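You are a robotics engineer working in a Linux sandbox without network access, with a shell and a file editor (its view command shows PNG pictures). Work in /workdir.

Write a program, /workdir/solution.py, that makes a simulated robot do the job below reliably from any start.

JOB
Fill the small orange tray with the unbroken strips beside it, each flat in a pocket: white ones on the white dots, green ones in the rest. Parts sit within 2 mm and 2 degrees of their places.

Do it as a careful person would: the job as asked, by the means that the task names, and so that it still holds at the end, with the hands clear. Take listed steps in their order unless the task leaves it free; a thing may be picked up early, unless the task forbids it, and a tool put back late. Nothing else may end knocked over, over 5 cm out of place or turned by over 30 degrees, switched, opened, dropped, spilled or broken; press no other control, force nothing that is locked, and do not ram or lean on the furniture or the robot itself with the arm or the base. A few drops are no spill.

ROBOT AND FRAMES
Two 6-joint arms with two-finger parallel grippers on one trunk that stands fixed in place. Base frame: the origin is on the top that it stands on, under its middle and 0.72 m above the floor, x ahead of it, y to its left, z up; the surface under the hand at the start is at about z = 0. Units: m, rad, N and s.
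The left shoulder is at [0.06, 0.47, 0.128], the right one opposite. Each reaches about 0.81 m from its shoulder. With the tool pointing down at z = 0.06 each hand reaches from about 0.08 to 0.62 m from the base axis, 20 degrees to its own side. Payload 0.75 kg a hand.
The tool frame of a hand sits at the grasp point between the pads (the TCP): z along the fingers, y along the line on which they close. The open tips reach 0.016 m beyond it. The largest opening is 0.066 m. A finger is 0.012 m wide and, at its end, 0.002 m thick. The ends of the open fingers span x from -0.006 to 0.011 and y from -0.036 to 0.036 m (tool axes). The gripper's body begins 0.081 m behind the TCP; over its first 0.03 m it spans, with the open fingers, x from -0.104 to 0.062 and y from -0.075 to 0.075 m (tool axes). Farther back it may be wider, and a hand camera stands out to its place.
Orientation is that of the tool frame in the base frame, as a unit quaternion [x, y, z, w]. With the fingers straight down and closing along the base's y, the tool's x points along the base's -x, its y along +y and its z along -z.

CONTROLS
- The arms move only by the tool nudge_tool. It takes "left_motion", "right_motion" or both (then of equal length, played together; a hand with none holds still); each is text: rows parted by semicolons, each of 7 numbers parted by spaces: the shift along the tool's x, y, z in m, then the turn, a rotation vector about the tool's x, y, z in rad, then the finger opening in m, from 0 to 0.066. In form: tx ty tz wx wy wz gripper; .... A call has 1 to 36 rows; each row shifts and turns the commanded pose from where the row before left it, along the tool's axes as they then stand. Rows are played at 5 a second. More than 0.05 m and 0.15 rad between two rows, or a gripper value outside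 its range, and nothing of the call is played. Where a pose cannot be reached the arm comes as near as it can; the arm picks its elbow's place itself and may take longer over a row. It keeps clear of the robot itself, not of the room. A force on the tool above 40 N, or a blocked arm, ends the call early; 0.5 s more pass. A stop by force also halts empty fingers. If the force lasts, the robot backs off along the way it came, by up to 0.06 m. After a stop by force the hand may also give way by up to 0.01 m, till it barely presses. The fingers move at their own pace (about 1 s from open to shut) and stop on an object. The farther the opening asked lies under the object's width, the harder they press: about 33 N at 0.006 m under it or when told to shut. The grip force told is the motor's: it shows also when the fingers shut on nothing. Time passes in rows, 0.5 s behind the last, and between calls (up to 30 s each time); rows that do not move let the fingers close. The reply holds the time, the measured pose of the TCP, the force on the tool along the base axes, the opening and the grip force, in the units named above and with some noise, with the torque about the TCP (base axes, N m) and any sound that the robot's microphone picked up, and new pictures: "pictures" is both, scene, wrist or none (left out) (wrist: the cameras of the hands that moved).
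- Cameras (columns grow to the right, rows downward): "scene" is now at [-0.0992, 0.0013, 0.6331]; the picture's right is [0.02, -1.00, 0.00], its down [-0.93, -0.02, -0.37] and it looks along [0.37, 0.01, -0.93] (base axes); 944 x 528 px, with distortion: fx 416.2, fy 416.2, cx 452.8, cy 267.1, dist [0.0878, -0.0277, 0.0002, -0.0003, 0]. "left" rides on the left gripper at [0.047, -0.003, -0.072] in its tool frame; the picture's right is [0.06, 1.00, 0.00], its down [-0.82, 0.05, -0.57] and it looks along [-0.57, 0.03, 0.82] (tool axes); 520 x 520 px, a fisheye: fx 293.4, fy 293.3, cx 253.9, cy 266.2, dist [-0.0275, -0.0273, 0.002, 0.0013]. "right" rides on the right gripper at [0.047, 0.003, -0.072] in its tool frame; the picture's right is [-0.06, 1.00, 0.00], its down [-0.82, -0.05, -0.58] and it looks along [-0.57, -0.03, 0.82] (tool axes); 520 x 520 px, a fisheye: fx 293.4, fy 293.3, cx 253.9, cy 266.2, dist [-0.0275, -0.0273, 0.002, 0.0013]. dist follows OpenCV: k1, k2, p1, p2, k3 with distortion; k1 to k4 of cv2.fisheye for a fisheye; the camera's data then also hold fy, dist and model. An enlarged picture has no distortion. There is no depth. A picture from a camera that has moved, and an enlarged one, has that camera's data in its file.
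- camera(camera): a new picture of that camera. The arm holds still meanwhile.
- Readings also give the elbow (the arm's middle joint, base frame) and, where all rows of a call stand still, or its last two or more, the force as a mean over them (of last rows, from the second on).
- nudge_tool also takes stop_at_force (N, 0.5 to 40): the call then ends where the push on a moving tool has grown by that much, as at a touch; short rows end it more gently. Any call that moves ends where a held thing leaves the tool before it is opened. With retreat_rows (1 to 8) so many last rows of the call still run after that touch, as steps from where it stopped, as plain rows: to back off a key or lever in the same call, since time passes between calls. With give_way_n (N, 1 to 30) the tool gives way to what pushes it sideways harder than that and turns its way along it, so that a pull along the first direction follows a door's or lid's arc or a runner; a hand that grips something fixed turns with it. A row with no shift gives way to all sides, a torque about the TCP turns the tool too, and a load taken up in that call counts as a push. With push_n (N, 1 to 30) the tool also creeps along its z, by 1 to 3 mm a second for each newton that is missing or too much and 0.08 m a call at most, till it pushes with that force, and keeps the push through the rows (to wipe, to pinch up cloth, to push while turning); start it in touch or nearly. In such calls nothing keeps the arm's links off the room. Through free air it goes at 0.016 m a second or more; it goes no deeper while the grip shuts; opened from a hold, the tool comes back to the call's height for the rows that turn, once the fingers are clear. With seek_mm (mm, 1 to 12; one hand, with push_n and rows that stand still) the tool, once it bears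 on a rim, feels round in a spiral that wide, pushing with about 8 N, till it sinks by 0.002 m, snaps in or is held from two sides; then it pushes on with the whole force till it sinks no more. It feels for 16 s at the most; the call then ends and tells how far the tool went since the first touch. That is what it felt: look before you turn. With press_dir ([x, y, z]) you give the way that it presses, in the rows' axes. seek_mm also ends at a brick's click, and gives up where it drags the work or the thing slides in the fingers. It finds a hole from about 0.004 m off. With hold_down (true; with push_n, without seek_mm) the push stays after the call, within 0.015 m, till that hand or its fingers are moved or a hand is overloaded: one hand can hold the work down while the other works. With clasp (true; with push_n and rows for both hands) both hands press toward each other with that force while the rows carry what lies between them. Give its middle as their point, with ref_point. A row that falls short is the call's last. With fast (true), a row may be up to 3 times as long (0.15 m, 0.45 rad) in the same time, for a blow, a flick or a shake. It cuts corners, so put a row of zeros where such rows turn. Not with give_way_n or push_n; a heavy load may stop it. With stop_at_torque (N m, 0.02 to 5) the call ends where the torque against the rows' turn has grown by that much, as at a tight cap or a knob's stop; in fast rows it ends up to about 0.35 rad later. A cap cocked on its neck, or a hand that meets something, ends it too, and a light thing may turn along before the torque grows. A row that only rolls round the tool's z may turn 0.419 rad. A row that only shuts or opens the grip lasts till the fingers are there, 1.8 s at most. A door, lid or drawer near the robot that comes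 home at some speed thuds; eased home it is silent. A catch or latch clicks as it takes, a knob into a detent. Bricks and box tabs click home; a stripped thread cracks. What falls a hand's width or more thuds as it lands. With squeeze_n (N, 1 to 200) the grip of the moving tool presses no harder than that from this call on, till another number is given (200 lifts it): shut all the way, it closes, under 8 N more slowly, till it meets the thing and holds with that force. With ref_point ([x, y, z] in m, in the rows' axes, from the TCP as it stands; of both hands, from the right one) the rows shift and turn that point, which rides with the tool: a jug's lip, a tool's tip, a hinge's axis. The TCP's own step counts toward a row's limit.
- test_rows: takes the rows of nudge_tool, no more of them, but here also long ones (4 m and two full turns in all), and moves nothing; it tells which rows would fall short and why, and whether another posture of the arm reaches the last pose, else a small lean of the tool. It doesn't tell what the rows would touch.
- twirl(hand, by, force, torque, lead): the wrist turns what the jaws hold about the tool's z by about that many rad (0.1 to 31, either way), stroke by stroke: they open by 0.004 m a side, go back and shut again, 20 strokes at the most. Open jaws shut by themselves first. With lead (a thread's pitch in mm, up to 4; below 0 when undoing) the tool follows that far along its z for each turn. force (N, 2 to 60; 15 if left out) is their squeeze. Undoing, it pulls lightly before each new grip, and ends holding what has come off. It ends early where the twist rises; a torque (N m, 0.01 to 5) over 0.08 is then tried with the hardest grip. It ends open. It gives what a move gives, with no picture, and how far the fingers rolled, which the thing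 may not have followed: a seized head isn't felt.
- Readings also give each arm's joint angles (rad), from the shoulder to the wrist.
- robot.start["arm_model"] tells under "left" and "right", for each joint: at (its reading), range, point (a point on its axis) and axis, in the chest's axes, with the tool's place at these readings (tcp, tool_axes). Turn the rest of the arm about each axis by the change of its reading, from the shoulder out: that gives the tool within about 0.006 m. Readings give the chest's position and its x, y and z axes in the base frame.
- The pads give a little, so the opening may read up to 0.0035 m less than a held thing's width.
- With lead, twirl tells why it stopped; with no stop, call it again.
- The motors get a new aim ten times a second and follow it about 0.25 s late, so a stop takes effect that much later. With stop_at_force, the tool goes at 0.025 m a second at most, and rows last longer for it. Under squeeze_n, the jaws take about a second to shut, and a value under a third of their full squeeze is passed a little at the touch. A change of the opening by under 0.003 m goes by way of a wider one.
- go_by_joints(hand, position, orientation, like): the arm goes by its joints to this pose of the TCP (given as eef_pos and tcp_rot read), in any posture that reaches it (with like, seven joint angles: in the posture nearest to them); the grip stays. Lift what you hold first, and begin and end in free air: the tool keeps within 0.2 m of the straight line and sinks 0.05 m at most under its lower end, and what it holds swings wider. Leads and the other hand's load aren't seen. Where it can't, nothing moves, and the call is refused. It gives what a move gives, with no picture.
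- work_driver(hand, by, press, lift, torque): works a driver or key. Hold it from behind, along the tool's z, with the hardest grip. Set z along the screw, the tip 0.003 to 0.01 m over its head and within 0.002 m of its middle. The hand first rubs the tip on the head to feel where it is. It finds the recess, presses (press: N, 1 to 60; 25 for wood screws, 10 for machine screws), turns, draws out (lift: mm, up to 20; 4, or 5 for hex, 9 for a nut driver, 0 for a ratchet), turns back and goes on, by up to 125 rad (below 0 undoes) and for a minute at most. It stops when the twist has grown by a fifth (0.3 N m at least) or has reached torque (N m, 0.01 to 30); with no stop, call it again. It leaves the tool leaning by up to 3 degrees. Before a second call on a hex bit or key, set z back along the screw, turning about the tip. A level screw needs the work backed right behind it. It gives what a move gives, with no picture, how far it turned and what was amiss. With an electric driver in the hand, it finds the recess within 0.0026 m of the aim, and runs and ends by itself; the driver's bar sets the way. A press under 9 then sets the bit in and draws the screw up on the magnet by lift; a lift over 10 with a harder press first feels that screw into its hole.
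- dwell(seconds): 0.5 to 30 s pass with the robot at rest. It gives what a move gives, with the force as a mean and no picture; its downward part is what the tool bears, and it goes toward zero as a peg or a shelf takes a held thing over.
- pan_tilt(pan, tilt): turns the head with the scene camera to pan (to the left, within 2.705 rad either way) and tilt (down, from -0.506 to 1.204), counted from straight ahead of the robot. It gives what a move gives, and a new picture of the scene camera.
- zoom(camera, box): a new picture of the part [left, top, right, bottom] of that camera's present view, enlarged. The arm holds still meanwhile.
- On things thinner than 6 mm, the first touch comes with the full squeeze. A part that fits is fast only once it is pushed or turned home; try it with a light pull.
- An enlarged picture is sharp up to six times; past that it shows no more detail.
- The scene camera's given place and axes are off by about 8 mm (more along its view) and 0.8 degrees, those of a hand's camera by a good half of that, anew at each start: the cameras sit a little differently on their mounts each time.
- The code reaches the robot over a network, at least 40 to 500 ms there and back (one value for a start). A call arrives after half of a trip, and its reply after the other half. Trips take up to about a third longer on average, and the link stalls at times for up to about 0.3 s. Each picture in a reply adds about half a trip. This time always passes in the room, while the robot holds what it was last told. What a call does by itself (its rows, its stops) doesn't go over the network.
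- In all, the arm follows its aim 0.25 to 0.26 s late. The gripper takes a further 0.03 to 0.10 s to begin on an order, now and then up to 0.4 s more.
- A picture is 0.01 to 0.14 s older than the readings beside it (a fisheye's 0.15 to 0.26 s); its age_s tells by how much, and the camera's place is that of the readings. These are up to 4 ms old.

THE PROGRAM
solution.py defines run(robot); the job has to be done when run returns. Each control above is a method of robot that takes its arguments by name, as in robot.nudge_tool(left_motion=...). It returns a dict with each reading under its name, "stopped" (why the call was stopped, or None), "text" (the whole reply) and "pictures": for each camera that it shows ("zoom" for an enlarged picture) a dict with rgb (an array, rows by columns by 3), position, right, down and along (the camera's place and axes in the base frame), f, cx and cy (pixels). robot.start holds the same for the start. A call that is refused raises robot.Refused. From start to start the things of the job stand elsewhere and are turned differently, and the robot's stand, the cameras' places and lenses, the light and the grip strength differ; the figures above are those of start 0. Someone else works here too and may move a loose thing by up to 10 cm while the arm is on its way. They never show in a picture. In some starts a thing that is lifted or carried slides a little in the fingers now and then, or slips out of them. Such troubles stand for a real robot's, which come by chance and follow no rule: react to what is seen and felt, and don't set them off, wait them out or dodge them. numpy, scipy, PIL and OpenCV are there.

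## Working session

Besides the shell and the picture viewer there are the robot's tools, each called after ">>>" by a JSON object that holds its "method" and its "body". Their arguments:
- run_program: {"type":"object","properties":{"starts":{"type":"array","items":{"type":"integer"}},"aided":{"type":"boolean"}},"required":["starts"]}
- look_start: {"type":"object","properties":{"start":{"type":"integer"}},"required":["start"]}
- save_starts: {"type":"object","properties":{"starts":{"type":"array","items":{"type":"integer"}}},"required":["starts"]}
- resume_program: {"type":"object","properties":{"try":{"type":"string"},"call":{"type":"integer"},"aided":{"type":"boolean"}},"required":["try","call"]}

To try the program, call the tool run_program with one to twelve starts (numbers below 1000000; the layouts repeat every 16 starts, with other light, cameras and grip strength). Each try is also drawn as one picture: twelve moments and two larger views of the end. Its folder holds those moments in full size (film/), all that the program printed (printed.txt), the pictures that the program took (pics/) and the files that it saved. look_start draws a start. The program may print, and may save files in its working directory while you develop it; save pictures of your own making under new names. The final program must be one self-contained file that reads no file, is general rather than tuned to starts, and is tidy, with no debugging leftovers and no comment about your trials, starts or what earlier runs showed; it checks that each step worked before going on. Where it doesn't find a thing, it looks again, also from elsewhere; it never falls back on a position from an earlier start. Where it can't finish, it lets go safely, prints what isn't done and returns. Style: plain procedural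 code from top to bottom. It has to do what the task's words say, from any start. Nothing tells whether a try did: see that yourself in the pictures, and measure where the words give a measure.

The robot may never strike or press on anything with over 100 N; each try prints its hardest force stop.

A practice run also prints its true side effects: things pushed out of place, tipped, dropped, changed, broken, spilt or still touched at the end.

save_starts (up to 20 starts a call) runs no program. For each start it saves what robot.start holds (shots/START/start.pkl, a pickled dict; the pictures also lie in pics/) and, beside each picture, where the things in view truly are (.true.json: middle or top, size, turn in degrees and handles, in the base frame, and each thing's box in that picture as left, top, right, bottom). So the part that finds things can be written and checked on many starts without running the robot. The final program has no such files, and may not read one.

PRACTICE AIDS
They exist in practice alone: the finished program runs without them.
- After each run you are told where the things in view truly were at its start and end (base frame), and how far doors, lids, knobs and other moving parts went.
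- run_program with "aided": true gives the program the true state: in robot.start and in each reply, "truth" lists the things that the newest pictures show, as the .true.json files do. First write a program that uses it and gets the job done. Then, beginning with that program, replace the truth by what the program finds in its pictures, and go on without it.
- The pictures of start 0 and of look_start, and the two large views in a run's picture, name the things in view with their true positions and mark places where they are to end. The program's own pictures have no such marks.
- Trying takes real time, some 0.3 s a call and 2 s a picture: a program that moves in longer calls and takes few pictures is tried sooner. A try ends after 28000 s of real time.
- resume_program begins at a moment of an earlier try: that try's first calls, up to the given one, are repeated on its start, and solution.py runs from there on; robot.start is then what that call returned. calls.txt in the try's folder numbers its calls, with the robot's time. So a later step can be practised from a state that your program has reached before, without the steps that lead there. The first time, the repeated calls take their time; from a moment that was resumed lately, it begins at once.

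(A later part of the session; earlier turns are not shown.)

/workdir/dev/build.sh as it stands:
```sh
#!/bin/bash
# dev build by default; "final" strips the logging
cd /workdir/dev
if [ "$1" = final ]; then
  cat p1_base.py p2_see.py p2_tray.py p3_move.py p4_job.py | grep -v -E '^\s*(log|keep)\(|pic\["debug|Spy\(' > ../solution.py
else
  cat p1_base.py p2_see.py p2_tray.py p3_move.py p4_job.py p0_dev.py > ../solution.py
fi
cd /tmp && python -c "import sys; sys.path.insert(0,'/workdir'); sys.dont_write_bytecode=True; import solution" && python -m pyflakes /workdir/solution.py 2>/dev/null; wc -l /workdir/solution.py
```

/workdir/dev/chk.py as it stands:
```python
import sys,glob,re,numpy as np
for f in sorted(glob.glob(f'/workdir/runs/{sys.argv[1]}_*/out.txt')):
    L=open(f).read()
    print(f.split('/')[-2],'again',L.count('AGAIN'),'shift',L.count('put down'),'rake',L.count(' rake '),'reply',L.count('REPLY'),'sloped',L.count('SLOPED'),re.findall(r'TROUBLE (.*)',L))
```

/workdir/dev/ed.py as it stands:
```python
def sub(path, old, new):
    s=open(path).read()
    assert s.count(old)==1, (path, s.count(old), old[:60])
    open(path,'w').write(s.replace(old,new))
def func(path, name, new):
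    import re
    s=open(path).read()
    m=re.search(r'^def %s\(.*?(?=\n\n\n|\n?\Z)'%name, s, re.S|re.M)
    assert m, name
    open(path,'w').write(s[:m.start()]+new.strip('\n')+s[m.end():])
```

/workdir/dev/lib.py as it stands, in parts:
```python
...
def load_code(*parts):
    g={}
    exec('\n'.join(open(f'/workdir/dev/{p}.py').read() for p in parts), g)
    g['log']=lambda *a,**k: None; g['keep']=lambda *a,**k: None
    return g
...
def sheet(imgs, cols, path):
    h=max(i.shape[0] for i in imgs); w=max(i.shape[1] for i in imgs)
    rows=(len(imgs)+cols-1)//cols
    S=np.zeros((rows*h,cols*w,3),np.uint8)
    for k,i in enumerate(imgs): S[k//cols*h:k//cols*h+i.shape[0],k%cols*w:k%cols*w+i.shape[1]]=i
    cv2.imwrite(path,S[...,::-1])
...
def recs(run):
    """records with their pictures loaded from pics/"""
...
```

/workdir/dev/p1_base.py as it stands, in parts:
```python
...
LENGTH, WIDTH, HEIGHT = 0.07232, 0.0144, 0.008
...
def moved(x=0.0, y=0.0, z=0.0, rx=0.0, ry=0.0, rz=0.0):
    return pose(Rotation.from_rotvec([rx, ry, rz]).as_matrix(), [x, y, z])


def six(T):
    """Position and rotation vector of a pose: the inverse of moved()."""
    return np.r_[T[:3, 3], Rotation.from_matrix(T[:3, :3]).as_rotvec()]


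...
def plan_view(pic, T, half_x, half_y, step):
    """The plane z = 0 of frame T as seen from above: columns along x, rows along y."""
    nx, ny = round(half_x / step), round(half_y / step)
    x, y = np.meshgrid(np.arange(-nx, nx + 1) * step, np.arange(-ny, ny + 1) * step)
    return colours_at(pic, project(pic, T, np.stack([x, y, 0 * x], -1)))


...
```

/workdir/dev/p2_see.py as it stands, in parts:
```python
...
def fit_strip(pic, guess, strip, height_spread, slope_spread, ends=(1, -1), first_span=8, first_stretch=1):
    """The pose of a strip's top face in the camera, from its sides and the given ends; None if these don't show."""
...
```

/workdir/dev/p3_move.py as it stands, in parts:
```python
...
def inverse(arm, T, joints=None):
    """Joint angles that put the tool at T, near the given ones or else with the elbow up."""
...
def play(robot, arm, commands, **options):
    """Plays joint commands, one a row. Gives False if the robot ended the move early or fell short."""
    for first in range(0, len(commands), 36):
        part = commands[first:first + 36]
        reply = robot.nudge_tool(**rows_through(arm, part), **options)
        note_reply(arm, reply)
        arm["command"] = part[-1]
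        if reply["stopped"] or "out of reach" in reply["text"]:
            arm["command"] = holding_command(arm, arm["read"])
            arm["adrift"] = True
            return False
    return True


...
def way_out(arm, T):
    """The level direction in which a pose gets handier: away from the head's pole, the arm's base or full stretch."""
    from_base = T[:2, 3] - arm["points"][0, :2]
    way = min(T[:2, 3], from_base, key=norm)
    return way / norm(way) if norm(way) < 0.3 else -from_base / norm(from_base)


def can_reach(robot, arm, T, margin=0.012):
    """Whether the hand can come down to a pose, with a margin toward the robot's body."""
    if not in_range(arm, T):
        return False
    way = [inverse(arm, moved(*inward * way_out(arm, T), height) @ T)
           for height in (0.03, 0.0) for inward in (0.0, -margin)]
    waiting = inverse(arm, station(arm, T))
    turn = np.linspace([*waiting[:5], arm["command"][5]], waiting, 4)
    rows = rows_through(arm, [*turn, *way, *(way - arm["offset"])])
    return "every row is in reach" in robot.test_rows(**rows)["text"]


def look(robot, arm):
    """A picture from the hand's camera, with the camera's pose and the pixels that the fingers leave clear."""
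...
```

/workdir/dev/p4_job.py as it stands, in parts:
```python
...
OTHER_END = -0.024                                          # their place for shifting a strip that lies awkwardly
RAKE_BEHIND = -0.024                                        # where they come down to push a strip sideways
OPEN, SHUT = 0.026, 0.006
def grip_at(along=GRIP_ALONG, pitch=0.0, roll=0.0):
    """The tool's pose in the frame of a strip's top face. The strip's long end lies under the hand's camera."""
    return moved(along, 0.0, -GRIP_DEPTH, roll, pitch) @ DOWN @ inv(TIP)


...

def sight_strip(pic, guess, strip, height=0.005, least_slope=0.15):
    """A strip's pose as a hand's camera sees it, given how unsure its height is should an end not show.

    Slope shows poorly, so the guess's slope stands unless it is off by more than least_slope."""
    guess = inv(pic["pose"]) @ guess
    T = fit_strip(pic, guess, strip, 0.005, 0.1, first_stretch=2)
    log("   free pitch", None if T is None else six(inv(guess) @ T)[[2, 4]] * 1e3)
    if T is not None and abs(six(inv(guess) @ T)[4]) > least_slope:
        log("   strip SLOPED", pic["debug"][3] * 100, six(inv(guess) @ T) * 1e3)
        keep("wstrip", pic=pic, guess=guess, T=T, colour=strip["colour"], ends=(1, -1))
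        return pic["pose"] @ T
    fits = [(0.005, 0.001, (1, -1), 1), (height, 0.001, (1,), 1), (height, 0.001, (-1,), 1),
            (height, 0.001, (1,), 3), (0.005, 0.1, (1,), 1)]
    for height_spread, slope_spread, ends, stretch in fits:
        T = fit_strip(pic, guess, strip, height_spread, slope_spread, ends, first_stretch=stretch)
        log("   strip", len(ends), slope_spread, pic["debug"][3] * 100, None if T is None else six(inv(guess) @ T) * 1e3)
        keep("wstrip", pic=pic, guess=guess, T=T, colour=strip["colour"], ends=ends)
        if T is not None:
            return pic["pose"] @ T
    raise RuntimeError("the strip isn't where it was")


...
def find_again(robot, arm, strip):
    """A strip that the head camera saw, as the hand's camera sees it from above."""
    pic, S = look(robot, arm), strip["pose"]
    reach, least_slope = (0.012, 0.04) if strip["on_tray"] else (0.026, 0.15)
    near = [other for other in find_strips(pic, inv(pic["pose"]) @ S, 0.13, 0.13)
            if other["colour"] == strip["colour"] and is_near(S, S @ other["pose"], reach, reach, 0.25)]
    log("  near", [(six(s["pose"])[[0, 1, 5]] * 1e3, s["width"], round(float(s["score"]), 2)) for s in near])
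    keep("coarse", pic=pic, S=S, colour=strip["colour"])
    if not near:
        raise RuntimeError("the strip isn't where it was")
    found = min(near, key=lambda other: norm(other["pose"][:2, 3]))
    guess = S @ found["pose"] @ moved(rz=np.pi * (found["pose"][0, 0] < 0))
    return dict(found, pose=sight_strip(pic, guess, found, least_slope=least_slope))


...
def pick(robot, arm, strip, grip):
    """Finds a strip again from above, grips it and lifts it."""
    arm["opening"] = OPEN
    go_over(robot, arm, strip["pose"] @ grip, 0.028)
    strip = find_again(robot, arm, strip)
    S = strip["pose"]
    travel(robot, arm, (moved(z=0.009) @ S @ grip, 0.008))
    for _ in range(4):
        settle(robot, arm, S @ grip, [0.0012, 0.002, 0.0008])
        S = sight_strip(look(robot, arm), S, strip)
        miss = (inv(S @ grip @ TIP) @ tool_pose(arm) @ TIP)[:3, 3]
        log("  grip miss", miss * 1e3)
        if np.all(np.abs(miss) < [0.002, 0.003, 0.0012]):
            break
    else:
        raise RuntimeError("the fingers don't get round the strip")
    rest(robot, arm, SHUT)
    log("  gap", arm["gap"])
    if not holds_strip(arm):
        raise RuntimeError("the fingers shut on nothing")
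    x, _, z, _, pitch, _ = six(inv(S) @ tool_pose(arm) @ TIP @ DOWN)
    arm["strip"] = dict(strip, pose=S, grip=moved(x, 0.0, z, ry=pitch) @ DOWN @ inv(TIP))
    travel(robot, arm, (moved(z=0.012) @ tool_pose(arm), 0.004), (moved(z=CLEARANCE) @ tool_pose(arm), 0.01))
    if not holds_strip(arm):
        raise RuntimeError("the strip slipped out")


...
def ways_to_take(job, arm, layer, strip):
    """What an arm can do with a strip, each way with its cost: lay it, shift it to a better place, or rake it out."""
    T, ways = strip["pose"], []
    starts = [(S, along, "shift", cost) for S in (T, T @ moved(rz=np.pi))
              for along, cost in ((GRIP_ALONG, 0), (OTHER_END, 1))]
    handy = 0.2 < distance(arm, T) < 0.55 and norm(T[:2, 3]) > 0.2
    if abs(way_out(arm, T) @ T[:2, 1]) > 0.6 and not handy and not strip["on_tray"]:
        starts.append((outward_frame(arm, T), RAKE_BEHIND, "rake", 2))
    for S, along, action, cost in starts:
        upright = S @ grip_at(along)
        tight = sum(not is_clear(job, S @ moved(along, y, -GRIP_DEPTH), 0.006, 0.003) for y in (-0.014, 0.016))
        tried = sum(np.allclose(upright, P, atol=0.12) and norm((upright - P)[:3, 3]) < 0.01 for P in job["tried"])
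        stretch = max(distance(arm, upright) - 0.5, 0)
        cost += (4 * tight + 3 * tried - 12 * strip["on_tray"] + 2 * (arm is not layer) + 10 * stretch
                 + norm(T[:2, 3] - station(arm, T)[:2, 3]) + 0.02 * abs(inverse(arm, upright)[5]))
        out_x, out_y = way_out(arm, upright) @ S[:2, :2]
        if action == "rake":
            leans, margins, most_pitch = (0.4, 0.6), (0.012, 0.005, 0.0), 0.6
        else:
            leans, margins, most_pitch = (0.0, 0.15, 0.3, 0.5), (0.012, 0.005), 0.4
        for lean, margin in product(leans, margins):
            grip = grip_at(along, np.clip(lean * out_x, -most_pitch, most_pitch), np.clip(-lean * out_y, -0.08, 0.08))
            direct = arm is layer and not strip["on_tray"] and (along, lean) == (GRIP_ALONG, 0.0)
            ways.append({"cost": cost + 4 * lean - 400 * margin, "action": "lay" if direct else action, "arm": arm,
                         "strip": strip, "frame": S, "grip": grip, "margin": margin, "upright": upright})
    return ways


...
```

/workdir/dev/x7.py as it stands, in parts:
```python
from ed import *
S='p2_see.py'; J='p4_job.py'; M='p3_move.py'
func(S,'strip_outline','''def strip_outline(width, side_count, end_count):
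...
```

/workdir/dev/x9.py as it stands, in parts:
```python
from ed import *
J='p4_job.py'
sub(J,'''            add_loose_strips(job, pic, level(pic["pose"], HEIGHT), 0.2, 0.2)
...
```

```bash
cd /workdir/dev; python - <<'E'
from ed import *
sub('p4_job.py','''        if action == "rake":
            leans, margins, most_pitch = (0.4, 0.6), (0.012, 0.005, 0.0), 0.6
        else:
            leans, margins, most_pitch = (0.0, 0.15, 0.3, 0.5), (0.012, 0.005), 0.4
        for lean, margin in product(leans, margins):
            grip = grip_at(along, np.clip(lean * out_x, -most_pitch, most_pitch), np.clip(-lean * out_y, -0.08, 0.08))
''','''        leans, margins = ((0.4,), (0.012, 0.0, -0.012)) if action == "rake" else ((0.0, 0.15, 0.3, 0.5), (0.012, 0.005))
        for lean, margin in product(leans, margins):
            grip = grip_at(along, np.clip(lean * out_x, -0.4, 0.4), np.clip(-lean * out_y, -0.08, 0.08))
''')
sub('p4_job.py','RAKE_BEHIND = -0.024 ','RAKE_BEHIND = -0.022 ')
sub('p3_move.py','''    """Whether the hand can come down to a pose, with a margin toward the robot's body."""''',
 '''    """Whether the hand can come down to a pose, with a margin toward the robot's body; below 0, that near to it."""''')
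sub('p3_move.py','''    way = [inverse(arm, moved(*inward * way_out(arm, T), height) @ T)
           for height in (0.03, 0.0) for inward in (0.0, -margin)]
''','''    way = [inverse(arm, moved(*-inward * way_out(arm, T), height) @ T)
           for height in (0.03, 0.0) for inward in (min(margin, 0.0), margin)]
''')
E
for s in 50 51; do grep -B16 TROUBLE ../runs/031_start$s/out.txt | grep -E "corner|laid|pitch|TROUBLE" | tail -6| cut -c1-200;  grep -A40 TROUBLE ../runs/031_start$s/out.txt | grep -E "pick|SLOPED|free" | head -3 | cut -c1-200; done; python - <<'E'
import glob,re,numpy as np
Z=[]
for f in glob.glob('/workdir/runs/027_*/out.txt')+glob.glob('/workdir/runs/031_*/out.txt')+glob.glob('/workdir/runs/020_*/out.txt'):
    L=open(f).read().split('\n')
    for i,l in enumerate(L):
        m=re.search(r'laid (\d+) (\w+) \[(.*)\]',l)
        if m:
            fp=[re.search(r'free pitch (.*)',k) for k in L[i-6:i]]; fp=[k.group(1) for k in fp if k][-1]
            Z.append((*map(float,m.group(3).split()),f.split('/')[-2],m.group(1),m.group(2),fp,l.split()[0]))
Z.sort(key=lambda r:-r[2])
for r in Z[:12]: print(r)
print(len(Z),np.percentile([r[2] for r in Z],[0,1,10,50,90,99]))
E
```

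```text
[73 157s]   corner [-0.  -0.1 -0.5 -1.3] tilt [154.8 136.1 -16.1] grip [28.3  0.1 -3.2 -0.1  2.1 13. ]
[75 162s]    free pitch None
[75 162s]   corner [ 0.8  0.5 -0.1  0.7] tilt [-8.1 -7.6  2.2] grip [28.5  0.2 -3.2  0.   2.   1.6]
[79 167s]    free pitch [ 0.3 14.6]
[79 167s]   laid 2 green [0.1 0.6 0.9 0.5]
[79 167s] TROUBLE the strip doesn't lie flat in its pocket
[84 175s] pick left green [191.9  11.8  16.5 837.8] cost -11.78 shift [29.   0.  -3.3  0.  -0.   0. ] 0.012
[86 188s]    free pitch [-2.3 23.2]
[91 196s]    free pitch [-0.  19.9]
[316 632s]   corner [ 0.2  0.3  0.6 -1.9] tilt [157.5 137.1 -30.7] grip [27.9  0.1 -3.3 -0.1  1.1 -7.4]
[318 636s]    free pitch [ 0.4 -0.6]
[318 636s]   corner [-0.8  0.5  0.4  0.1] tilt [ 0.5 11.1 -5.5] grip [28.2  0.1 -3.7 -0.1  1.1  0.5]
[322 641s]    free pitch [ 0.9 29.6]
[322 641s]   laid 11 white [-0.8  0.3  0.6 -7.7]
[322 641s] TROUBLE the strip doesn't lie flat in its pocket
[328 655s] pick left white [ 196.5   67.8   16.5 2408.6] cost -11.82 shift [29.   0.  -3.3  0.  -0.   0. ] 0.012
[331 672s]    free pitch [-1.8 20.9]
[335 679s]    free pitch [ 0.6 35.7]
(0.1, 0.6, 0.9, 0.5, '031_start50', '2', 'green', '[ 0.3 14.6]', '[79')
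(-0.8, -0.3, 0.7, 5.2, '027_start40', '4', 'green', '[ 1.3 54.7]', '[128')
(-0.8, 0.3, 0.6, -7.7, '031_start51', '11', 'white', '[ 0.9 29.6]', '[322')
(-0.3, 0.2, 0.4, 1.7, '027_start46', '2', 'green', '[ 0.7 22.2]', '[88')
(0.3, 0.5, 0.4, -5.2, '031_start49', '4', 'green', '[  0.2 -51.7]', '[128')
(0.2, 0.3, 0.4, 5.4, '031_start46', '3', 'white', '[ 0.7 38.1]', '[102')
(0.4, -0.3, 0.3, 5.0, '027_start38', '4', 'green', '[ 0.7 31.9]', '[131')
(-0.3, -0.5, 0.3, 5.5, '020_start24', '6', 'white', '[ 0.6 19.2]', '[182')
(0.1, -0.0, 0.3, 3.6, '020_start26', '4', 'green', '[ 0.7 53.9]', '[144')
(-0.3, -0.4, 0.2, 3.9, '027_start42', '4', 'green', '[ 0.4 17.3]', '[149')
(0.2, 0.4, 0.2, -7.1, '027_start40', '4', 'green', '[ 0.3 14.5]', '[181')
(-0.4, 0.2, 0.2, -8.5, '027_start46', '11', 'white', '[ 0.3 28.3]', '[350')
421 [-0.9 -0.7 -0.5 -0.2  0.1  0.4]
```

```bash
cd /workdir/dev; python - <<'E'
from lib import *
g=load_code('p1_base','p2_see','p2_tray','p3_move','p4_job'); globals().update(g)
imgs=[]
for run,n0 in (('031_start50',79),('027_start40',128),('031_start51',322),('027_start46',88),('031_start49',128),('020_start26',144)):
    d=[d for t,n,d in recs(run) if n==n0 and t=='wstrip'][-1]
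    v=plan_view(d['pic'],d['guess'],0.048,0.016,0.0001).astype(np.uint8)
    cv2.rectangle(v,(480-362,160-72),(480+362,160+72),(255,0,255),1)
    cv2.putText(v,run,(3,14),0,0.5,(0,255,255),1)
    imgs.append(cv2.resize(v,None,fx=0.7,fy=0.7,interpolation=cv2.INTER_AREA))
sheet(imgs,2,'v.png')
E
```

```text
(no output)
```

View /workdir/dev/v.png

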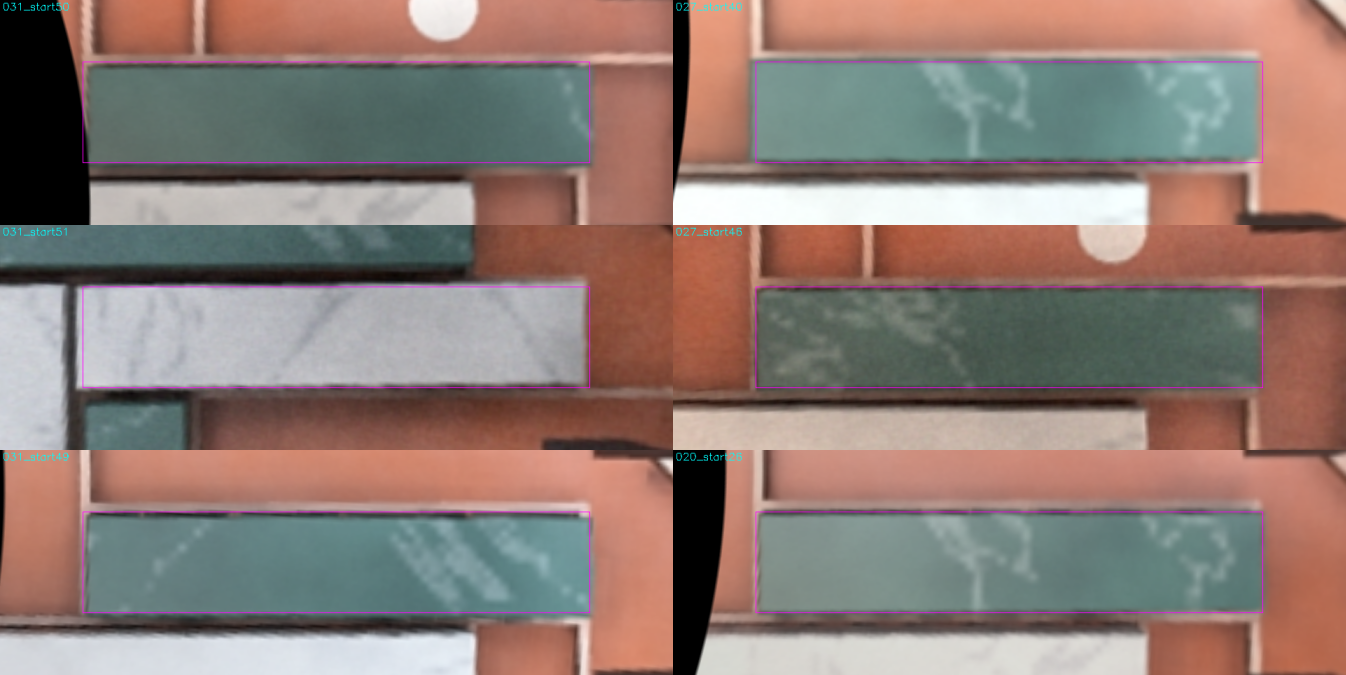

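```bash
cd /workdir/dev; ./build.sh final; awk 'length>120{print NR": "length}' ../solution.py; cp ../solution.py old/final_033.py; ./build.sh
```

```text
1108 /workdir/solution.py
1166 /workdir/solution.py
```

>>> {"method": "run_program", "body": {"starts": [46,52,53,54,55,56,57,78]}}

```text
start 46: the program ran to its end; ended at 1216 s after 515 calls; force stops 0; side effects: none; picture: runs/033_start46/film.png
truly, at the start (base frame, m): marble strip middle [0.121, 0.182, 0.004], turned -77.0 degrees; marble strip middle [0.277, 0.203, 0.004], turned -101.0 degrees; marble strip middle [0.331, -0.022, 0.004], turned -3.0 degrees; marble strip middle [0.342, -0.127, 0.004], turned -36.0 degrees; marble strip middle [0.219, -0.22, 0.004], turned -3.0 degrees; marble strip middle [0.16, -0.295, 0.004], turned -23.0 degrees; marble strip middle [0.007, -0.139, 0.004], turned -10.0 degrees; marble strip middle [-0.021, 0.123, 0.004], turned -87.0 degrees; marble strip middle [-0.029, 0.277, 0.004], turned -85.0 degrees; marble strip middle [0.008, 0.211, 0.004], turned -91.0 degrees; marble strip middle [0.217, 0.201, 0.004], turned -104.0 degrees; marble strip middle [0.129, -0.238, 0.004], turned 5.0 degrees; marble strip middle [0.059, -0.32, 0.004], turned -1.0 degrees; marble strip middle [0.015, -0.2, 0.004], turned 17.0 degrees; marble strip middle [0.262, 0.329, 0.004], turned -90.0 degrees; small pattern tray middle [0.165, 0.005, 0.004], turned -89.0 degrees
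truly, at the end (base frame, m): marble strip middle [0.22, 0.024, 0.01], turned 48.0 degrees; marble strip middle [0.196, 0.023, 0.01], turned 47.0 degrees; marble strip middle [0.163, -0.032, 0.01], turned 138.0 degrees; marble strip middle [0.14, -0.033, 0.01], turned -42.0 degrees; marble strip middle [0.173, 0.022, 0.01], turned 48.0 degrees; marble strip middle [0.116, -0.034, 0.01], turned -42.0 degrees; marble strip middle [0.134, 0.073, 0.01], turned 138.0 degrees; marble strip middle [0.206, 0.076, 0.01], turned -43.0 degrees; marble strip middle [0.182, 0.075, 0.01], turned 138.0 degrees; marble strip middle [0.211, -0.03, 0.01], turned 138.0 degrees; marble strip middle [0.126, 0.019, 0.01], turned 48.0 degrees; marble strip middle [0.149, 0.021, 0.01], turned 48.0 degrees; marble strip middle [0.111, 0.072, 0.01], turned 137.0 degrees; marble strip middle [0.187, -0.031, 0.01], turned -42.0 degrees; marble strip middle [0.158, 0.074, 0.01], turned 137.0 degrees; laid stone strip middle [0.424, 0.442, 0.008], turned 48.0 degrees
All pockets are filled.

start 52: the program ran to its end; ended at 731 s after 358 calls; force stops 0; side effects: none; picture: runs/033_start52/film.png
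truly, at the start (base frame, m): marble strip middle [0.127, 0.206, 0.004], turned -74.0 degrees; marble strip middle [0.274, 0.186, 0.004], turned -120.0 degrees; marble strip middle [0.237, -0.143, 0.004], turned 10.0 degrees; marble strip middle [0.24, -0.208, 0.004], turned -4.0 degrees; marble strip middle [0.174, -0.302, 0.004], turned 11.0 degrees; marble strip middle [0.233, -0.249, 0.004], turned -1.0 degrees; marble strip middle [0.008, -0.14, 0.004], turned -2.0 degrees; marble strip middle [0.06, 0.175, 0.004], turned -108.0 degrees; marble strip middle [0.065, 0.339, 0.004], turned -114.0 degrees; marble strip middle [0.009, 0.153, 0.004], turned -81.0 degrees; marble strip middle [0.25, 0.327, 0.004], turned -101.0 degrees; marble strip middle [0.13, -0.22, 0.004], turned 11.0 degrees; marble strip middle [0.078, -0.287, 0.004], turned 2.0 degrees; marble strip middle [0.041, -0.245, 0.004], turned -18.0 degrees; marble strip middle [0.224, 0.234, 0.004], turned -90.0 degrees; small pattern tray middle [0.165, 0.005, 0.004], turned -89.0 degrees
truly, at the end (base frame, m): marble strip middle [0.223, 0.022, 0.01], turned 46.0 degrees; marble strip middle [0.186, 0.073, 0.01], turned 136.0 degrees; marble strip middle [0.175, 0.02, 0.01], turned 47.0 degrees; marble strip middle [0.152, 0.019, 0.01], turned 47.0 degrees; marble strip middle [0.165, -0.034, 0.01], turned -44.0 degrees; marble strip middle [0.117, -0.035, 0.01], turned -43.0 degrees; marble strip middle [0.189, -0.033, 0.01], turned 137.0 degrees; marble strip middle [0.162, 0.073, 0.01], turned 136.0 degrees; marble strip middle [0.138, 0.072, 0.01], turned 136.0 degrees; marble strip middle [0.115, 0.071, 0.01], turned -44.0 degrees; marble strip middle [0.21, 0.073, 0.01], turned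 136.0 degrees; marble strip middle [0.199, 0.02, 0.01], turned 47.0 degrees; marble strip middle [0.212, -0.033, 0.01], turned -44.0 degrees; marble strip middle [0.142, -0.034, 0.01], turned 137.0 degrees; marble strip middle [0.128, 0.018, 0.01], turned 47.0 degrees; laid stone strip middle [0.424, 0.442, 0.008], turned 48.0 degrees
All pockets are filled.

start 53: the program ran to its end; ended at 927 s after 413 calls; force stops 0; side effects: none; picture: runs/033_start53/film.png
truly, at the start (base frame, m): marble strip middle [0.138, 0.184, 0.004], turned -108.0 degrees; marble strip middle [0.301, 0.178, 0.004], turned -70.0 degrees; marble strip middle [0.334, -0.077, 0.004], turned -18.0 degrees; marble strip middle [0.243, -0.173, 0.004], turned 7.0 degrees; marble strip middle [0.219, -0.296, 0.004], turned -13.0 degrees; marble strip middle [0.235, -0.222, 0.004], turned 2.0 degrees; marble strip middle [0.031, -0.141, 0.004], turned 14.0 degrees; marble strip middle [0.077, 0.17, 0.004], turned -91.0 degrees; marble strip middle [0.194, 0.206, 0.004], turned -115.0 degrees; marble strip middle [0.013, 0.116, 0.004], turned -83.0 degrees; marble strip middle [0.124, 0.304, 0.004], turned -73.0 degrees; marble strip middle [0.128, -0.25, 0.004], turned 4.0 degrees; marble strip middle [0.092, -0.304, 0.004], turned -27.0 degrees; marble strip middle [0.006, -0.187, 0.004], turned -2.0 degrees; marble strip middle [0.308, 0.29, 0.004], turned -86.0 degrees; laid stone strip middle [0.424, 0.442, 0.008], turned 48.0 degrees
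truly, at the end (base frame, m): marble strip middle [0.127, 0.017, 0.01], turned 47.0 degrees; marble strip middle [0.186, 0.071, 0.01], turned 136.0 degrees; marble strip middle [0.212, -0.034, 0.01], turned -43.0 degrees; marble strip middle [0.151, 0.018, 0.01], turned 47.0 degrees; marble strip middle [0.117, -0.037, 0.01], turned -43.0 degrees; marble strip middle [0.175, 0.019, 0.01], turned 47.0 degrees; marble strip middle [0.189, -0.034, 0.01], turned -43.0 degrees; marble strip middle [0.222, 0.02, 0.01], turned 47.0 degrees; marble strip middle [0.199, 0.019, 0.01], turned 47.0 degrees; marble strip middle [0.114, 0.069, 0.01], turned 137.0 degrees; marble strip middle [0.209, 0.072, 0.01], turned 137.0 degrees; marble strip middle [0.141, -0.036, 0.01], turned -43.0 degrees; marble strip middle [0.165, -0.035, 0.01], turned 137.0 degrees; marble strip middle [0.138, 0.069, 0.01], turned -43.0 degrees; marble strip middle [0.162, 0.07, 0.01], turned 137.0 degrees; laid stone strip middle [0.424, 0.442, 0.008], turned 48.0 degrees
All pockets are filled.

start 54: the program ran to its end; ended at 851 s after 454 calls; force stops 0; side effects: none; picture: runs/033_start54/film.png
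truly, at the start (base frame, m): marble strip middle [0.13, 0.2, 0.004], turned -102.0 degrees; marble strip middle [0.173, 0.191, 0.004], turned -89.0 degrees; marble strip middle [0.337, -0.098, 0.004], turned -28.0 degrees; marble strip middle [0.23, -0.177, 0.004], turned 21.0 degrees; marble strip middle [0.125, -0.28, 0.004], turned 21.0 degrees; marble strip middle [0.222, -0.247, 0.004], turned -7.0 degrees; marble strip middle [0.0, -0.131, 0.004], turned 10.0 degrees; marble strip middle [0.071, 0.163, 0.004], turned -86.0 degrees; marble strip middle [-0.03, 0.167, 0.004], turned -90.0 degrees; marble strip middle [0.019, 0.117, 0.004], turned -88.0 degrees; marble strip middle [0.264, 0.274, 0.004], turned -70.0 degrees; marble strip middle [0.116, -0.184, 0.004], turned 1.0 degrees; marble strip middle [0.011, -0.271, 0.004], turned -23.0 degrees; marble strip middle [-0.001, -0.201, 0.004], turned 19.0 degrees; marble strip middle [0.19, 0.296, 0.004], turned -61.0 degrees; laid stone strip middle [0.424, 0.442, 0.008], turned 48.0 degrees
truly, at the end (base frame, m): marble strip middle [0.161, 0.073, 0.01], turned -44.0 degrees; marble strip middle [0.199, 0.022, 0.01], turned 46.0 degrees; marble strip middle [0.165, -0.032, 0.01], turned -43.0 degrees; marble strip middle [0.151, 0.02, 0.01], turned 47.0 degrees; marble strip middle [0.117, -0.034, 0.01], turned -43.0 degrees; marble strip middle [0.175, 0.021, 0.01], turned 47.0 degrees; marble strip middle [0.138, 0.073, 0.01], turned 137.0 degrees; marble strip middle [0.209, 0.074, 0.01], turned 136.0 degrees; marble strip middle [0.186, 0.073, 0.01], turned -44.0 degrees; marble strip middle [0.114, 0.072, 0.01], turned 136.0 degrees; marble strip middle [0.127, 0.019, 0.01], turned 47.0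 degrees; marble strip middle [0.141, -0.033, 0.01], turned -43.0 degrees; marble strip middle [0.212, -0.032, 0.01], turned 137.0 degrees; marble strip middle [0.188, -0.032, 0.01], turned -43.0 degrees; marble strip middle [0.222, 0.022, 0.01], turned 46.0 degrees; laid stone strip middle [0.424, 0.442, 0.008], turned 48.0 degrees
All pockets are filled.

start 55: the program ran to its end; ended at 804 s after 400 calls; force stops 0; side effects: none; picture: runs/033_start55/film.png
truly, at the start (base frame, m): marble strip middle [0.136, 0.174, 0.004], turned -74.0 degrees; marble strip middle [0.256, 0.19, 0.004], turned -108.0 degrees; marble strip middle [0.245, -0.134, 0.004], turned 4.0 degrees; marble strip middle [0.33, -0.074, 0.004], turned 14.0 degrees; marble strip middle [0.13, -0.298, 0.004], turned -2.0 degrees; marble strip middle [0.36, -0.144, 0.004], turned -25.0 degrees; marble strip middle [-0.001, -0.168, 0.004], turned -1.0 degrees; marble strip middle [-0.022, 0.151, 0.004], turned -85.0 degrees; marble strip middle [0.058, 0.225, 0.004], turned -72.0 degrees; marble strip middle [0.014, 0.187, 0.004], turned -84.0 degrees; marble strip middle [0.12, 0.332, 0.004], turned -51.0 degrees; marble strip middle [0.22, -0.192, 0.004], turned 1.0 degrees; marble strip middle [0.002, -0.244, 0.004], turned 10.0 degrees; marble strip middle [0.107, -0.225, 0.004], turned 11.0 degrees; marble strip middle [0.212, 0.327, 0.004], turned -88.0 degrees; laid stone strip middle [0.435, 0.232, 0.008], turned 48.0 degrees
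truly, at the end (base frame, m): marble strip middle [0.129, 0.021, 0.01], turned 47.0 degrees; marble strip middle [0.2, 0.024, 0.01], turned -133.0 degrees; marble strip middle [0.176, 0.023, 0.01], turned 47.0 degrees; marble strip middle [0.19, -0.03, 0.01], turned 137.0 degrees; marble strip middle [0.119, -0.032, 0.01], turned -43.0 degrees; marble strip middle [0.166, -0.031, 0.01], turned 137.0 degrees; marble strip middle [0.139, 0.075, 0.01], turned -43.0 degrees; marble strip middle [0.116, 0.073, 0.01], turned -43.0 degrees; marble strip middle [0.187, 0.076, 0.01], turned 137.0 degrees; marble strip middle [0.163, 0.075, 0.01], turned 137.0 degrees; marble strip middle [0.21, 0.077, 0.01], turned 136.0 degrees; marble strip middle [0.153, 0.022, 0.01], turned 47.0 degrees; marble strip middle [0.214, -0.029, 0.01], turned 137.0 degrees; marble strip middle [0.142, -0.032, 0.01], turned -43.0 degrees; marble strip middle [0.224, 0.024, 0.01], turned 46.0 degrees; laid stone strip middle [0.424, 0.442, 0.008], turned 48.0 degrees
All pockets are filled.

start 56: the program ran to its end; ended at 741 s after 360 calls; force stops 0; side effects: none; picture: runs/033_start56/film.png
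truly, at the start (base frame, m): marble strip middle [0.122, 0.177, 0.004], turned -89.0 degrees; marble strip middle [0.227, 0.166, 0.004], turned -85.0 degrees; marble strip middle [0.263, -0.132, 0.004], turned 14.0 degrees; marble strip middle [0.247, -0.183, 0.004], turned -7.0 degrees; marble strip middle [0.135, -0.294, 0.004], turned -7.0 degrees; marble strip middle [0.238, -0.234, 0.004], turned -4.0 degrees; marble strip middle [0.007, -0.119, 0.004], turned -33.0 degrees; marble strip middle [0.165, 0.198, 0.004], turned -85.0 degrees; marble strip middle [-0.023, 0.3, 0.004], turned -90.0 degrees; marble strip middle [0.086, 0.278, 0.004], turned -80.0 degrees; marble strip middle [0.127, 0.269, 0.004], turned -90.0 degrees; marble strip middle [0.111, -0.194, 0.004], turned 5.0 degrees; marble strip middle [0.093, -0.247, 0.004], turned 10.0 degrees; marble strip middle [0.023, -0.184, 0.004], turned -16.0 degrees; marble strip middle [0.082, 0.188, 0.004], turned -104.0 degrees; laid stone strip middle [0.435, 0.232, 0.008], turned 48.0 degrees
truly, at the end (base frame, m): marble strip middle [0.222, 0.022, 0.01], turned 47.0 degrees; marble strip middle [0.185, 0.072, 0.01], turned 137.0 degrees; marble strip middle [0.118, -0.036, 0.01], turned -43.0 degrees; marble strip middle [0.151, 0.019, 0.01], turned 47.0 degrees; marble strip middle [0.165, -0.034, 0.01], turned -43.0 degrees; marble strip middle [0.175, 0.02, 0.01], turned 47.0 degrees; marble strip middle [0.189, -0.033, 0.01], turned -43.0 degrees; marble strip middle [0.128, 0.017, 0.01], turned 47.0 degrees; marble strip middle [0.138, 0.071, 0.01], turned 137.0 degrees; marble strip middle [0.161, 0.071, 0.01], turned 137.0 degrees; marble strip middle [0.209, 0.073, 0.01], turned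 136.0 degrees; marble strip middle [0.198, 0.021, 0.01], turned 47.0 degrees; marble strip middle [0.213, -0.032, 0.01], turned -43.0 degrees; marble strip middle [0.141, -0.035, 0.01], turned 137.0 degrees; marble strip middle [0.114, 0.07, 0.01], turned -43.0 degrees; laid stone strip middle [0.424, 0.442, 0.008], turned 48.0 degrees
All pockets are filled.

start 57: the program ran to its end; ended at 934 s after 448 calls; force stops 0; side effects: none; picture: runs/033_start57/film.png
truly, at the start (base frame, m): marble strip middle [0.019, 0.1, 0.004], turned -80.0 degrees; marble strip middle [0.109, 0.194, 0.004], turned -82.0 degrees; marble strip middle [0.233, -0.151, 0.004], turned -28.0 degrees; marble strip middle [0.35, -0.081, 0.004], turned -13.0 degrees; marble strip middle [0.144, -0.269, 0.004], turned 4.0 degrees; marble strip middle [0.239, -0.215, 0.004], turned 13.0 degrees; marble strip middle [0.008, -0.117, 0.004], turned -7.0 degrees; marble strip middle [0.179, 0.185, 0.004], turned -121.0 degrees; marble strip middle [0.073, 0.344, 0.004], turned -82.0 degrees; marble strip middle [0.038, 0.191, 0.004], turned -79.0 degrees; marble strip middle [0.239, 0.316, 0.004], turned -60.0 degrees; marble strip middle [0.128, -0.195, 0.004], turned -18.0 degrees; marble strip middle [0.014, -0.275, 0.004], turned 16.0 degrees; marble strip middle [0.035, -0.202, 0.004], turned -17.0 degrees; marble strip middle [0.165, 0.269, 0.004], turned -58.0 degrees; small pattern tray middle [0.165, 0.005, 0.004], turned -89.0 degrees
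truly, at the end (base frame, m): marble strip middle [0.114, 0.067, 0.01], turned -44.0 degrees; marble strip middle [0.199, 0.017, 0.01], turned 46.0 degrees; marble strip middle [0.117, -0.039, 0.01], turned -44.0 degrees; marble strip middle [0.188, -0.037, 0.01], turned 136.0 degrees; marble strip middle [0.165, -0.037, 0.01], turned -44.0 degrees; marble strip middle [0.175, 0.016, 0.01], turned 46.0 degrees; marble strip middle [0.186, 0.068, 0.01], turned -44.0 degrees; marble strip middle [0.128, 0.015, 0.01], turned 47.0 degrees; marble strip middle [0.138, 0.068, 0.01], turned 136.0 degrees; marble strip middle [0.162, 0.068, 0.01], turned 136.0 degrees; marble strip middle [0.21, 0.069, 0.01], turned 136.0 degrees; marble strip middle [0.151, 0.016, 0.01], turned -133.0 degrees; marble strip middle [0.212, -0.037, 0.01], turned -44.0 degrees; marble strip middle [0.141, -0.038, 0.01], turned 136.0 degrees; marble strip middle [0.223, 0.017, 0.01], turned 47.0 degrees; laid stone strip middle [0.424, 0.442, 0.008], turned 48.0 degrees
Looking again: the strip isn't where it was
Looking again: the strip isn't where it was
Looking again: a move ended early
All pockets are filled.

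start 78: the program ran to its end; ended at 887 s after 453 calls; force stops 0; side effects: none; picture: runs/033_start78/film.png
truly, at the start (base frame, m): marble strip middle [0.121, 0.182, 0.004], turned -77.0 degrees; marble strip middle [0.277, 0.203, 0.004], turned -101.0 degrees; marble strip middle [0.331, -0.022, 0.004], turned -3.0 degrees; marble strip middle [0.342, -0.127, 0.004], turned -36.0 degrees; marble strip middle [0.219, -0.22, 0.004], turned -3.0 degrees; marble strip middle [0.16, -0.295, 0.004], turned -23.0 degrees; marble strip middle [0.007, -0.139, 0.004], turned -10.0 degrees; marble strip middle [-0.021, 0.123, 0.004], turned -87.0 degrees; marble strip middle [-0.029, 0.277, 0.004], turned -85.0 degrees; marble strip middle [0.008, 0.211, 0.004], turned -91.0 degrees; marble strip middle [0.217, 0.201, 0.004], turned -104.0 degrees; marble strip middle [0.129, -0.238, 0.004], turned 5.0 degrees; marble strip middle [0.059, -0.32, 0.004], turned -1.0 degrees; marble strip middle [0.015, -0.2, 0.004], turned 17.0 degrees; marble strip middle [0.262, 0.329, 0.004], turned -90.0 degrees; small pattern tray middle [0.165, 0.005, 0.004], turned -89.0 degrees
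truly, at the end (base frame, m): marble strip middle [0.222, 0.02, 0.01], turned 47.0 degrees; marble strip middle [0.185, 0.071, 0.01], turned 138.0 degrees; marble strip middle [0.165, -0.036, 0.01], turned 138.0 degrees; marble strip middle [0.199, 0.019, 0.01], turned 48.0 degrees; marble strip middle [0.175, 0.018, 0.01], turned 48.0 degrees; marble strip middle [0.118, -0.038, 0.01], turned -42.0 degrees; marble strip middle [0.189, -0.035, 0.01], turned 138.0 degrees; marble strip middle [0.161, 0.07, 0.01], turned -43.0 degrees; marble strip middle [0.136, 0.069, 0.01], turned 138.0 degrees; marble strip middle [0.209, 0.072, 0.01], turned 137.0 degrees; marble strip middle [0.128, 0.015, 0.01], turned 48.0 degrees; marble strip middle [0.151, 0.017, 0.01], turned 48.0 degrees; marble strip middle [0.113, 0.068, 0.01], turned 138.0 degrees; marble strip middle [0.142, -0.037, 0.01], turned -42.0 degrees; marble strip middle [0.213, -0.034, 0.01], turned 138.0 degrees; laid stone strip middle [0.424, 0.442, 0.008], turned 48.0 degrees
All pockets are filled.
```

```bash
cd /workdir/dev; python chk.py 033 | cut -c1-200; grep -E "pick|TROUBLE|near|REPLY|===" ../runs/033_start57/out.txt | grep -B4 TROUBLE | cut -c1-260; grep -B3 TROUBLE ../runs/033_start57/out.txt | cut -c1-160
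```

```text
033_start46 again 2 shift 4 rake 1 reply 0 sloped 3 []
033_start52 again 0 shift 0 rake 0 reply 0 sloped 2 []
033_start53 again 0 shift 2 rake 0 reply 0 sloped 0 []
033_start54 again 0 shift 3 rake 0 reply 0 sloped 0 []
033_start55 again 1 shift 1 rake 0 reply 0 sloped 3 []
033_start56 again 0 shift 0 rake 0 reply 0 sloped 0 []
033_start57 again 1 shift 4 rake 0 reply 1 sloped 3 ["the strip isn't where it was", "the strip isn't where it was", 'a move ended early']
033_start78 again 1 shift 2 rake 0 reply 0 sloped 0 []
[241 484s]   near [(array([ 2., -2.,  0.]), 0.0144, 1.0)]
[258 518s] === pocket 11 1
[259 518s] pick left white [   73.8   349.      8.  -1361.4] cost 0.22 lay [29.   0.  -3.3  0.  -0.   0. ] 0.012
[261 527s]   near [(array([   0. ,    6. , 3089.2]), 0.0144, 0.74)]
[264 532s] TROUBLE the strip isn't where it was
--
[314 662s]   near [(array([   0. ,    4. , 3089.2]), 0.0144, 1.0)]
[331 696s] === pocket 13 1
[332 696s] pick left white [   73.8   349.      8.  -1413.7] cost 3.22 lay [29.   0.  -3.3  0.  -0.   0. ] 0.012
[334 705s]   near [(array([   0. ,    6. , 3089.2]), 0.0144, 0.74)]
[337 709s] TROUBLE the strip isn't where it was
--
[362 765s] === pocket 14 1
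[365 765s] pick left green [   21.8   103.      8.  -1413.7] cost 1.22 shift [-24.    0.   -3.3   0.   -0.    0. ] 0.012
[368 776s]   near [(array([-2.,  2.,  0.]), 0.0144, 1.0)]
[376 786s]   REPLY nudge_tool stopped in row 5 (left hand): the held thing left the tool; the commanded pose is now the measured one ['stopped in row 5 (left hand): the held thing left the tool; the commanded pose is now the measured one']
[376 786s] TROUBLE a move ended early
[264 532s]    strip 1 0.001 [68.2 70.5  0. ] None
[264 532s]    strip 1 0.001 [68.2 70.5  0. ] None
[264 532s]    strip 1 0.1 [70.5 79.5  0. ] None
[264 532s] TROUBLE the strip isn't where it was
--
[337 709s]    strip 1 0.001 [70.5 79.5  0. ] None
[337 709s]    strip 1 0.001 [70.5 79.5  0. ] None
[337 709s]    strip 1 0.1 [65.9 81.8  0. ] None
[337 709s] TROUBLE the strip isn't where it was
--
[373 782s]   gap 0.0135
[375 784s] put down [215. 195.   8.   0.   0.   0.] False
[376 786s]   REPLY nudge_tool stopped in row 5 (left hand): the held thing left the tool; the commanded pose is now the measured one ['stopped in row 5 (left ha
[376 786s] TROUBLE a move ended early
```

```bash
cd /workdir/dev; awk -F'[][ ]' '$2>=368 && $2<=400' ../runs/033_start57/out.txt | grep -v -E "check|free pitch|square" | cut -c1-190 | head -34; python - <<'E'
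from lib import *
imgs=[]; seen=set()
for t,n,d in recs('033_start57'):
    if n in (264,371,372) and 'pic' in d and n not in seen:
        seen.add(n); imgs.append(d['pic']['rgb'][:330,60:460])
sheet(imgs,3,'v.png')
E
```

```text
[368 776s]   near [(array([-2.,  2.,  0.]), 0.0144, 1.0)]
[368 776s]    strip 2 0.001 [86.4 75.  83.3 83.3] [-1.4 -0.3  2.7 -0.  -0.4 15.4]
[370 779s]    settle [-0.4 -0.6 -0.6]
[371 780s]    strip 2 0.001 [75.  54.5 83.3 58.3] [-1.2 -0.4  0.5 -0.1 -0.9  0.8]
[371 780s]   grip miss [-1.5 -0.1 -0.2]
[373 782s]   gap 0.0135
[375 784s] put down [215. 195.   8.   0.   0.   0.] False
[376 786s]   REPLY nudge_tool stopped in row 5 (left hand): the held thing left the tool; the commanded pose is now the measured one ['stopped in row 5 (left hand): the held thing left the t
[376 786s] TROUBLE a move ended early
[380 794s] tray 510
[381 794s] survey [170.   15.9  28.4] 14 laid gwgwggwgwggwgwg [('g', 56.0, 129.0, 1.0)]
[382 794s] put down [215. 195.   8.   0.   0.   0.] False
[391 814s] tray 511
[392 814s] survey [170.   16.   28.4] 14 laid gwgwggwgwggwgwg [('g', 56.0, 129.0, 1.0)]
[392 814s] === pocket 14 2
[393 814s] pick left green [  55.8  129.     8.  1466.1] cost 0.84 shift [ 29.    0.   -3.3  36.9 145.4  -0. ] 0.012
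[395 827s]   near [(array([ 6., -2.,  0.]), 0.0144, 1.0)]
[395 827s]    strip 2 0.001 [ 97.7  93.2 100.  100. ] [-0.8 -0.2 -1.1  0.   0.  16.4]
[397 831s]    settle [ 0.1 -0.6  0. ]
[398 832s]    strip 2 0.001 [79.5 75.  66.7 91.7] [-0.4  0.1  0.4  0.1 -0.1  0.2]
[398 832s]   grip miss [-0.4 -0.7  0.4]
[400 834s]   gap 0.0135
```

View /workdir/dev/v.png

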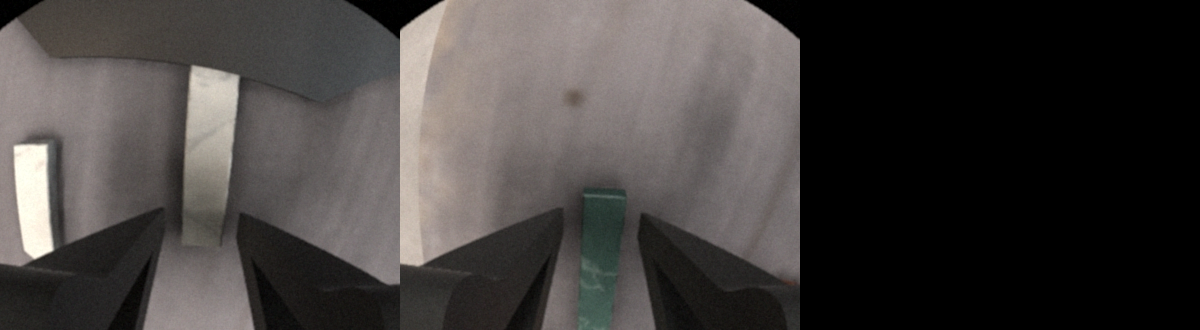

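```bash
cd /workdir/dev; python - <<'E'
from ed import *
sub('p3_move.py','''        arm["command"] = part[-1]
''','''        arm["command"] = part[-1]
        if "left the tool" in reply["text"]:
            arm["opening"], arm["strip"] = OPEN, None
''')
sub('p4_job.py','def sight_strip(pic, guess, strip, height=0.005, least_slope=0.15):','def sight_strip(pic, guess, strip, height=0.005, least_slope=0.15, sides_suffice=False):')
sub('p4_job.py','''            (height, 0.001, (1,), 3), (0.005, 0.1, (1,), 1)]
''','''            (height, 0.001, (1,), 3), (0.005, 0.1, (1,), 1)]
    if sides_suffice:
        fits.append((0.001, 0.001, (), 1))
''')
sub('p4_job.py','sight_strip(pic, guess, found, least_slope=least_slope))','sight_strip(pic, guess, found, least_slope=least_slope, sides_suffice=True))')
sub('p4_job.py','S = sight_strip(look(robot, arm), S, strip)','S = sight_strip(look(robot, arm), S, strip, sides_suffice=True)')
E
python - <<'E'
from lib import *
g=load_code('p1_base','p2_see','p2_tray','p3_move','p4_job'); globals().update(g)
for run,ns in (('033_start57',(264,337)),('027_start43',(341,))):
    R=recs(run)
    for n0 in ns:
        d=[d for t,n,d in R if n==n0 and t=='wstrip'][0]; S=d['pic']['pose']@d['guess']
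        print(run,n0,six(inv(S)@sight_strip(d['pic'],S,dict(colour=d['colour'],width=WIDTH),sides_suffice=True))*1e3)
E
cat p9_fault.py
```

```text
033_start57 264 [ 0.  -0.3 -1.6 -0.   0.  -2.6]
033_start57 337 [ 0.   0.2 -1.8 -0.   0.  -1.9]
027_start43 341 [-0.  -0.2  0.4 -0.   0.2  1.5]


# dev-only recovery practice: the harness itself lets go of some strips in the wrong place and spoils beliefs
MOST_TROUBLES = 20
_done = set()
_lay, _fill = lay, fill
def fill(robot, job, index):
    if index == 2 and 'tray' not in _done:
        _done.add('tray'); log('FAULT tray belief'); job['tray'] = moved(0.04, -0.05) @ job['tray'] @ moved(rz=0.08)
    if index == 5 and 'hide' not in _done:
        _done.add('hide'); log('FAULT hide'); job['loose'] = []
    _fill(robot, job, index)
def lay(robot, job, arm, index):
    rng = np.random.default_rng(int(abs(robot.start['pictures']['scene']['position'][0]) * 1e7) + index)
    phase = int(abs(robot.start['pictures']['scene']['position'][0]) * 1e4) % 3
    if index % 3 == phase and index not in _done:
        _done.add(index)
        kind = rng.choice(['hover', 'tray', 'table', 'rolled', 'rolled'])
        T = seat(job['tray'], index) @ tipped(index, -0.003, 0.0) @ arm['strip']['grip']
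        if kind == 'hover': go_over(robot, arm, T, 0.02)
        elif kind == 'tray': go_over(robot, arm, moved(0.01, arm['side'] * rng.uniform(0.01, 0.06)) @ T, 0.028)
        elif kind == 'table': go_over(robot, arm, station(arm, T), 0.0)
        else: go_over(robot, arm, moved(0.3, arm['side'] * 0.16, 0.03, rz=arm['side'] * 0.7) @ moved(rx=arm['side'] * 0.75) @ arm['strip']['grip'], 0.015)
        log('FAULT', kind)
        rest(robot, arm, 0.02); rest(robot, arm, SHUT)
    _lay(robot, job, arm, index)
```

```bash
cd /workdir/dev; grep -E "^\[(261|334) " ../runs/033_start57/out.txt | grep -v None | cut -c1-150; python - <<'E'
from lib import *
g=load_code('p1_base','p2_see','p2_tray','p3_move','p4_job'); globals().update(g)
from multiprocessing import Pool
import re
def one(run):
    out=[]; L=open(f'/workdir/runs/{run}/out.txt').read()
    ns={int(m) for m in re.findall(r'\[(\d+) \d+s\]   grip miss',L)}
    for t,n,d in recs(run):
        if t=='wstrip' and n in ns and d['T'] is not None and len(d['ends'])==2:
            T=fit_strip(d['pic'],d['guess'],dict(colour=d['colour'],width=WIDTH),0.001,0.001,())
            if T is not None: out.append((d['colour']=='white',six(inv(d['T'])@T)[2]*1e3,six(inv(d['T'])@d['guess'])[2]*1e3))
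    return out
with Pool(8) as P: A=np.array(sum(P.map(one,[os.path.basename(p) for p in glob.glob('/workdir/runs/03[13]_*')]),[]))
for w in (0,1): print(w,(A[:,0]==w).sum(),np.percentile(A[A[:,0]==w,1:],[0,5,50,95,100],axis=0).T.tolist().__repr__()[:0],np.percentile(A[A[:,0]==w,1:],[0,5,50,95,100],axis=0).T)
E
```

```text
[261 527s]   near [(array([   0. ,    6. , 3089.2]), 0.0144, 0.74)]
[261 527s]    strip 1 0.001 [ 81.8 100. ] [ 0.5 -0.9  0.1  0.   0.  -8.4]
[334 705s]   near [(array([   0. ,    6. , 3089.2]), 0.0144, 0.74)]
[334 705s]    strip 1 0.001 [ 81.8 100. ] [ 0.6 -1.1  0.1 -0.   0.  43.6]
0 157  [[-2.4 -0.4  0.3  0.8  1.4]
 [-2.  -1.   0.   0.8  1.2]]
1 103  [[-1.2 -0.6  0.1  0.6  0.9]
 [-2.  -0.9  0.   0.7  0.9]]
```

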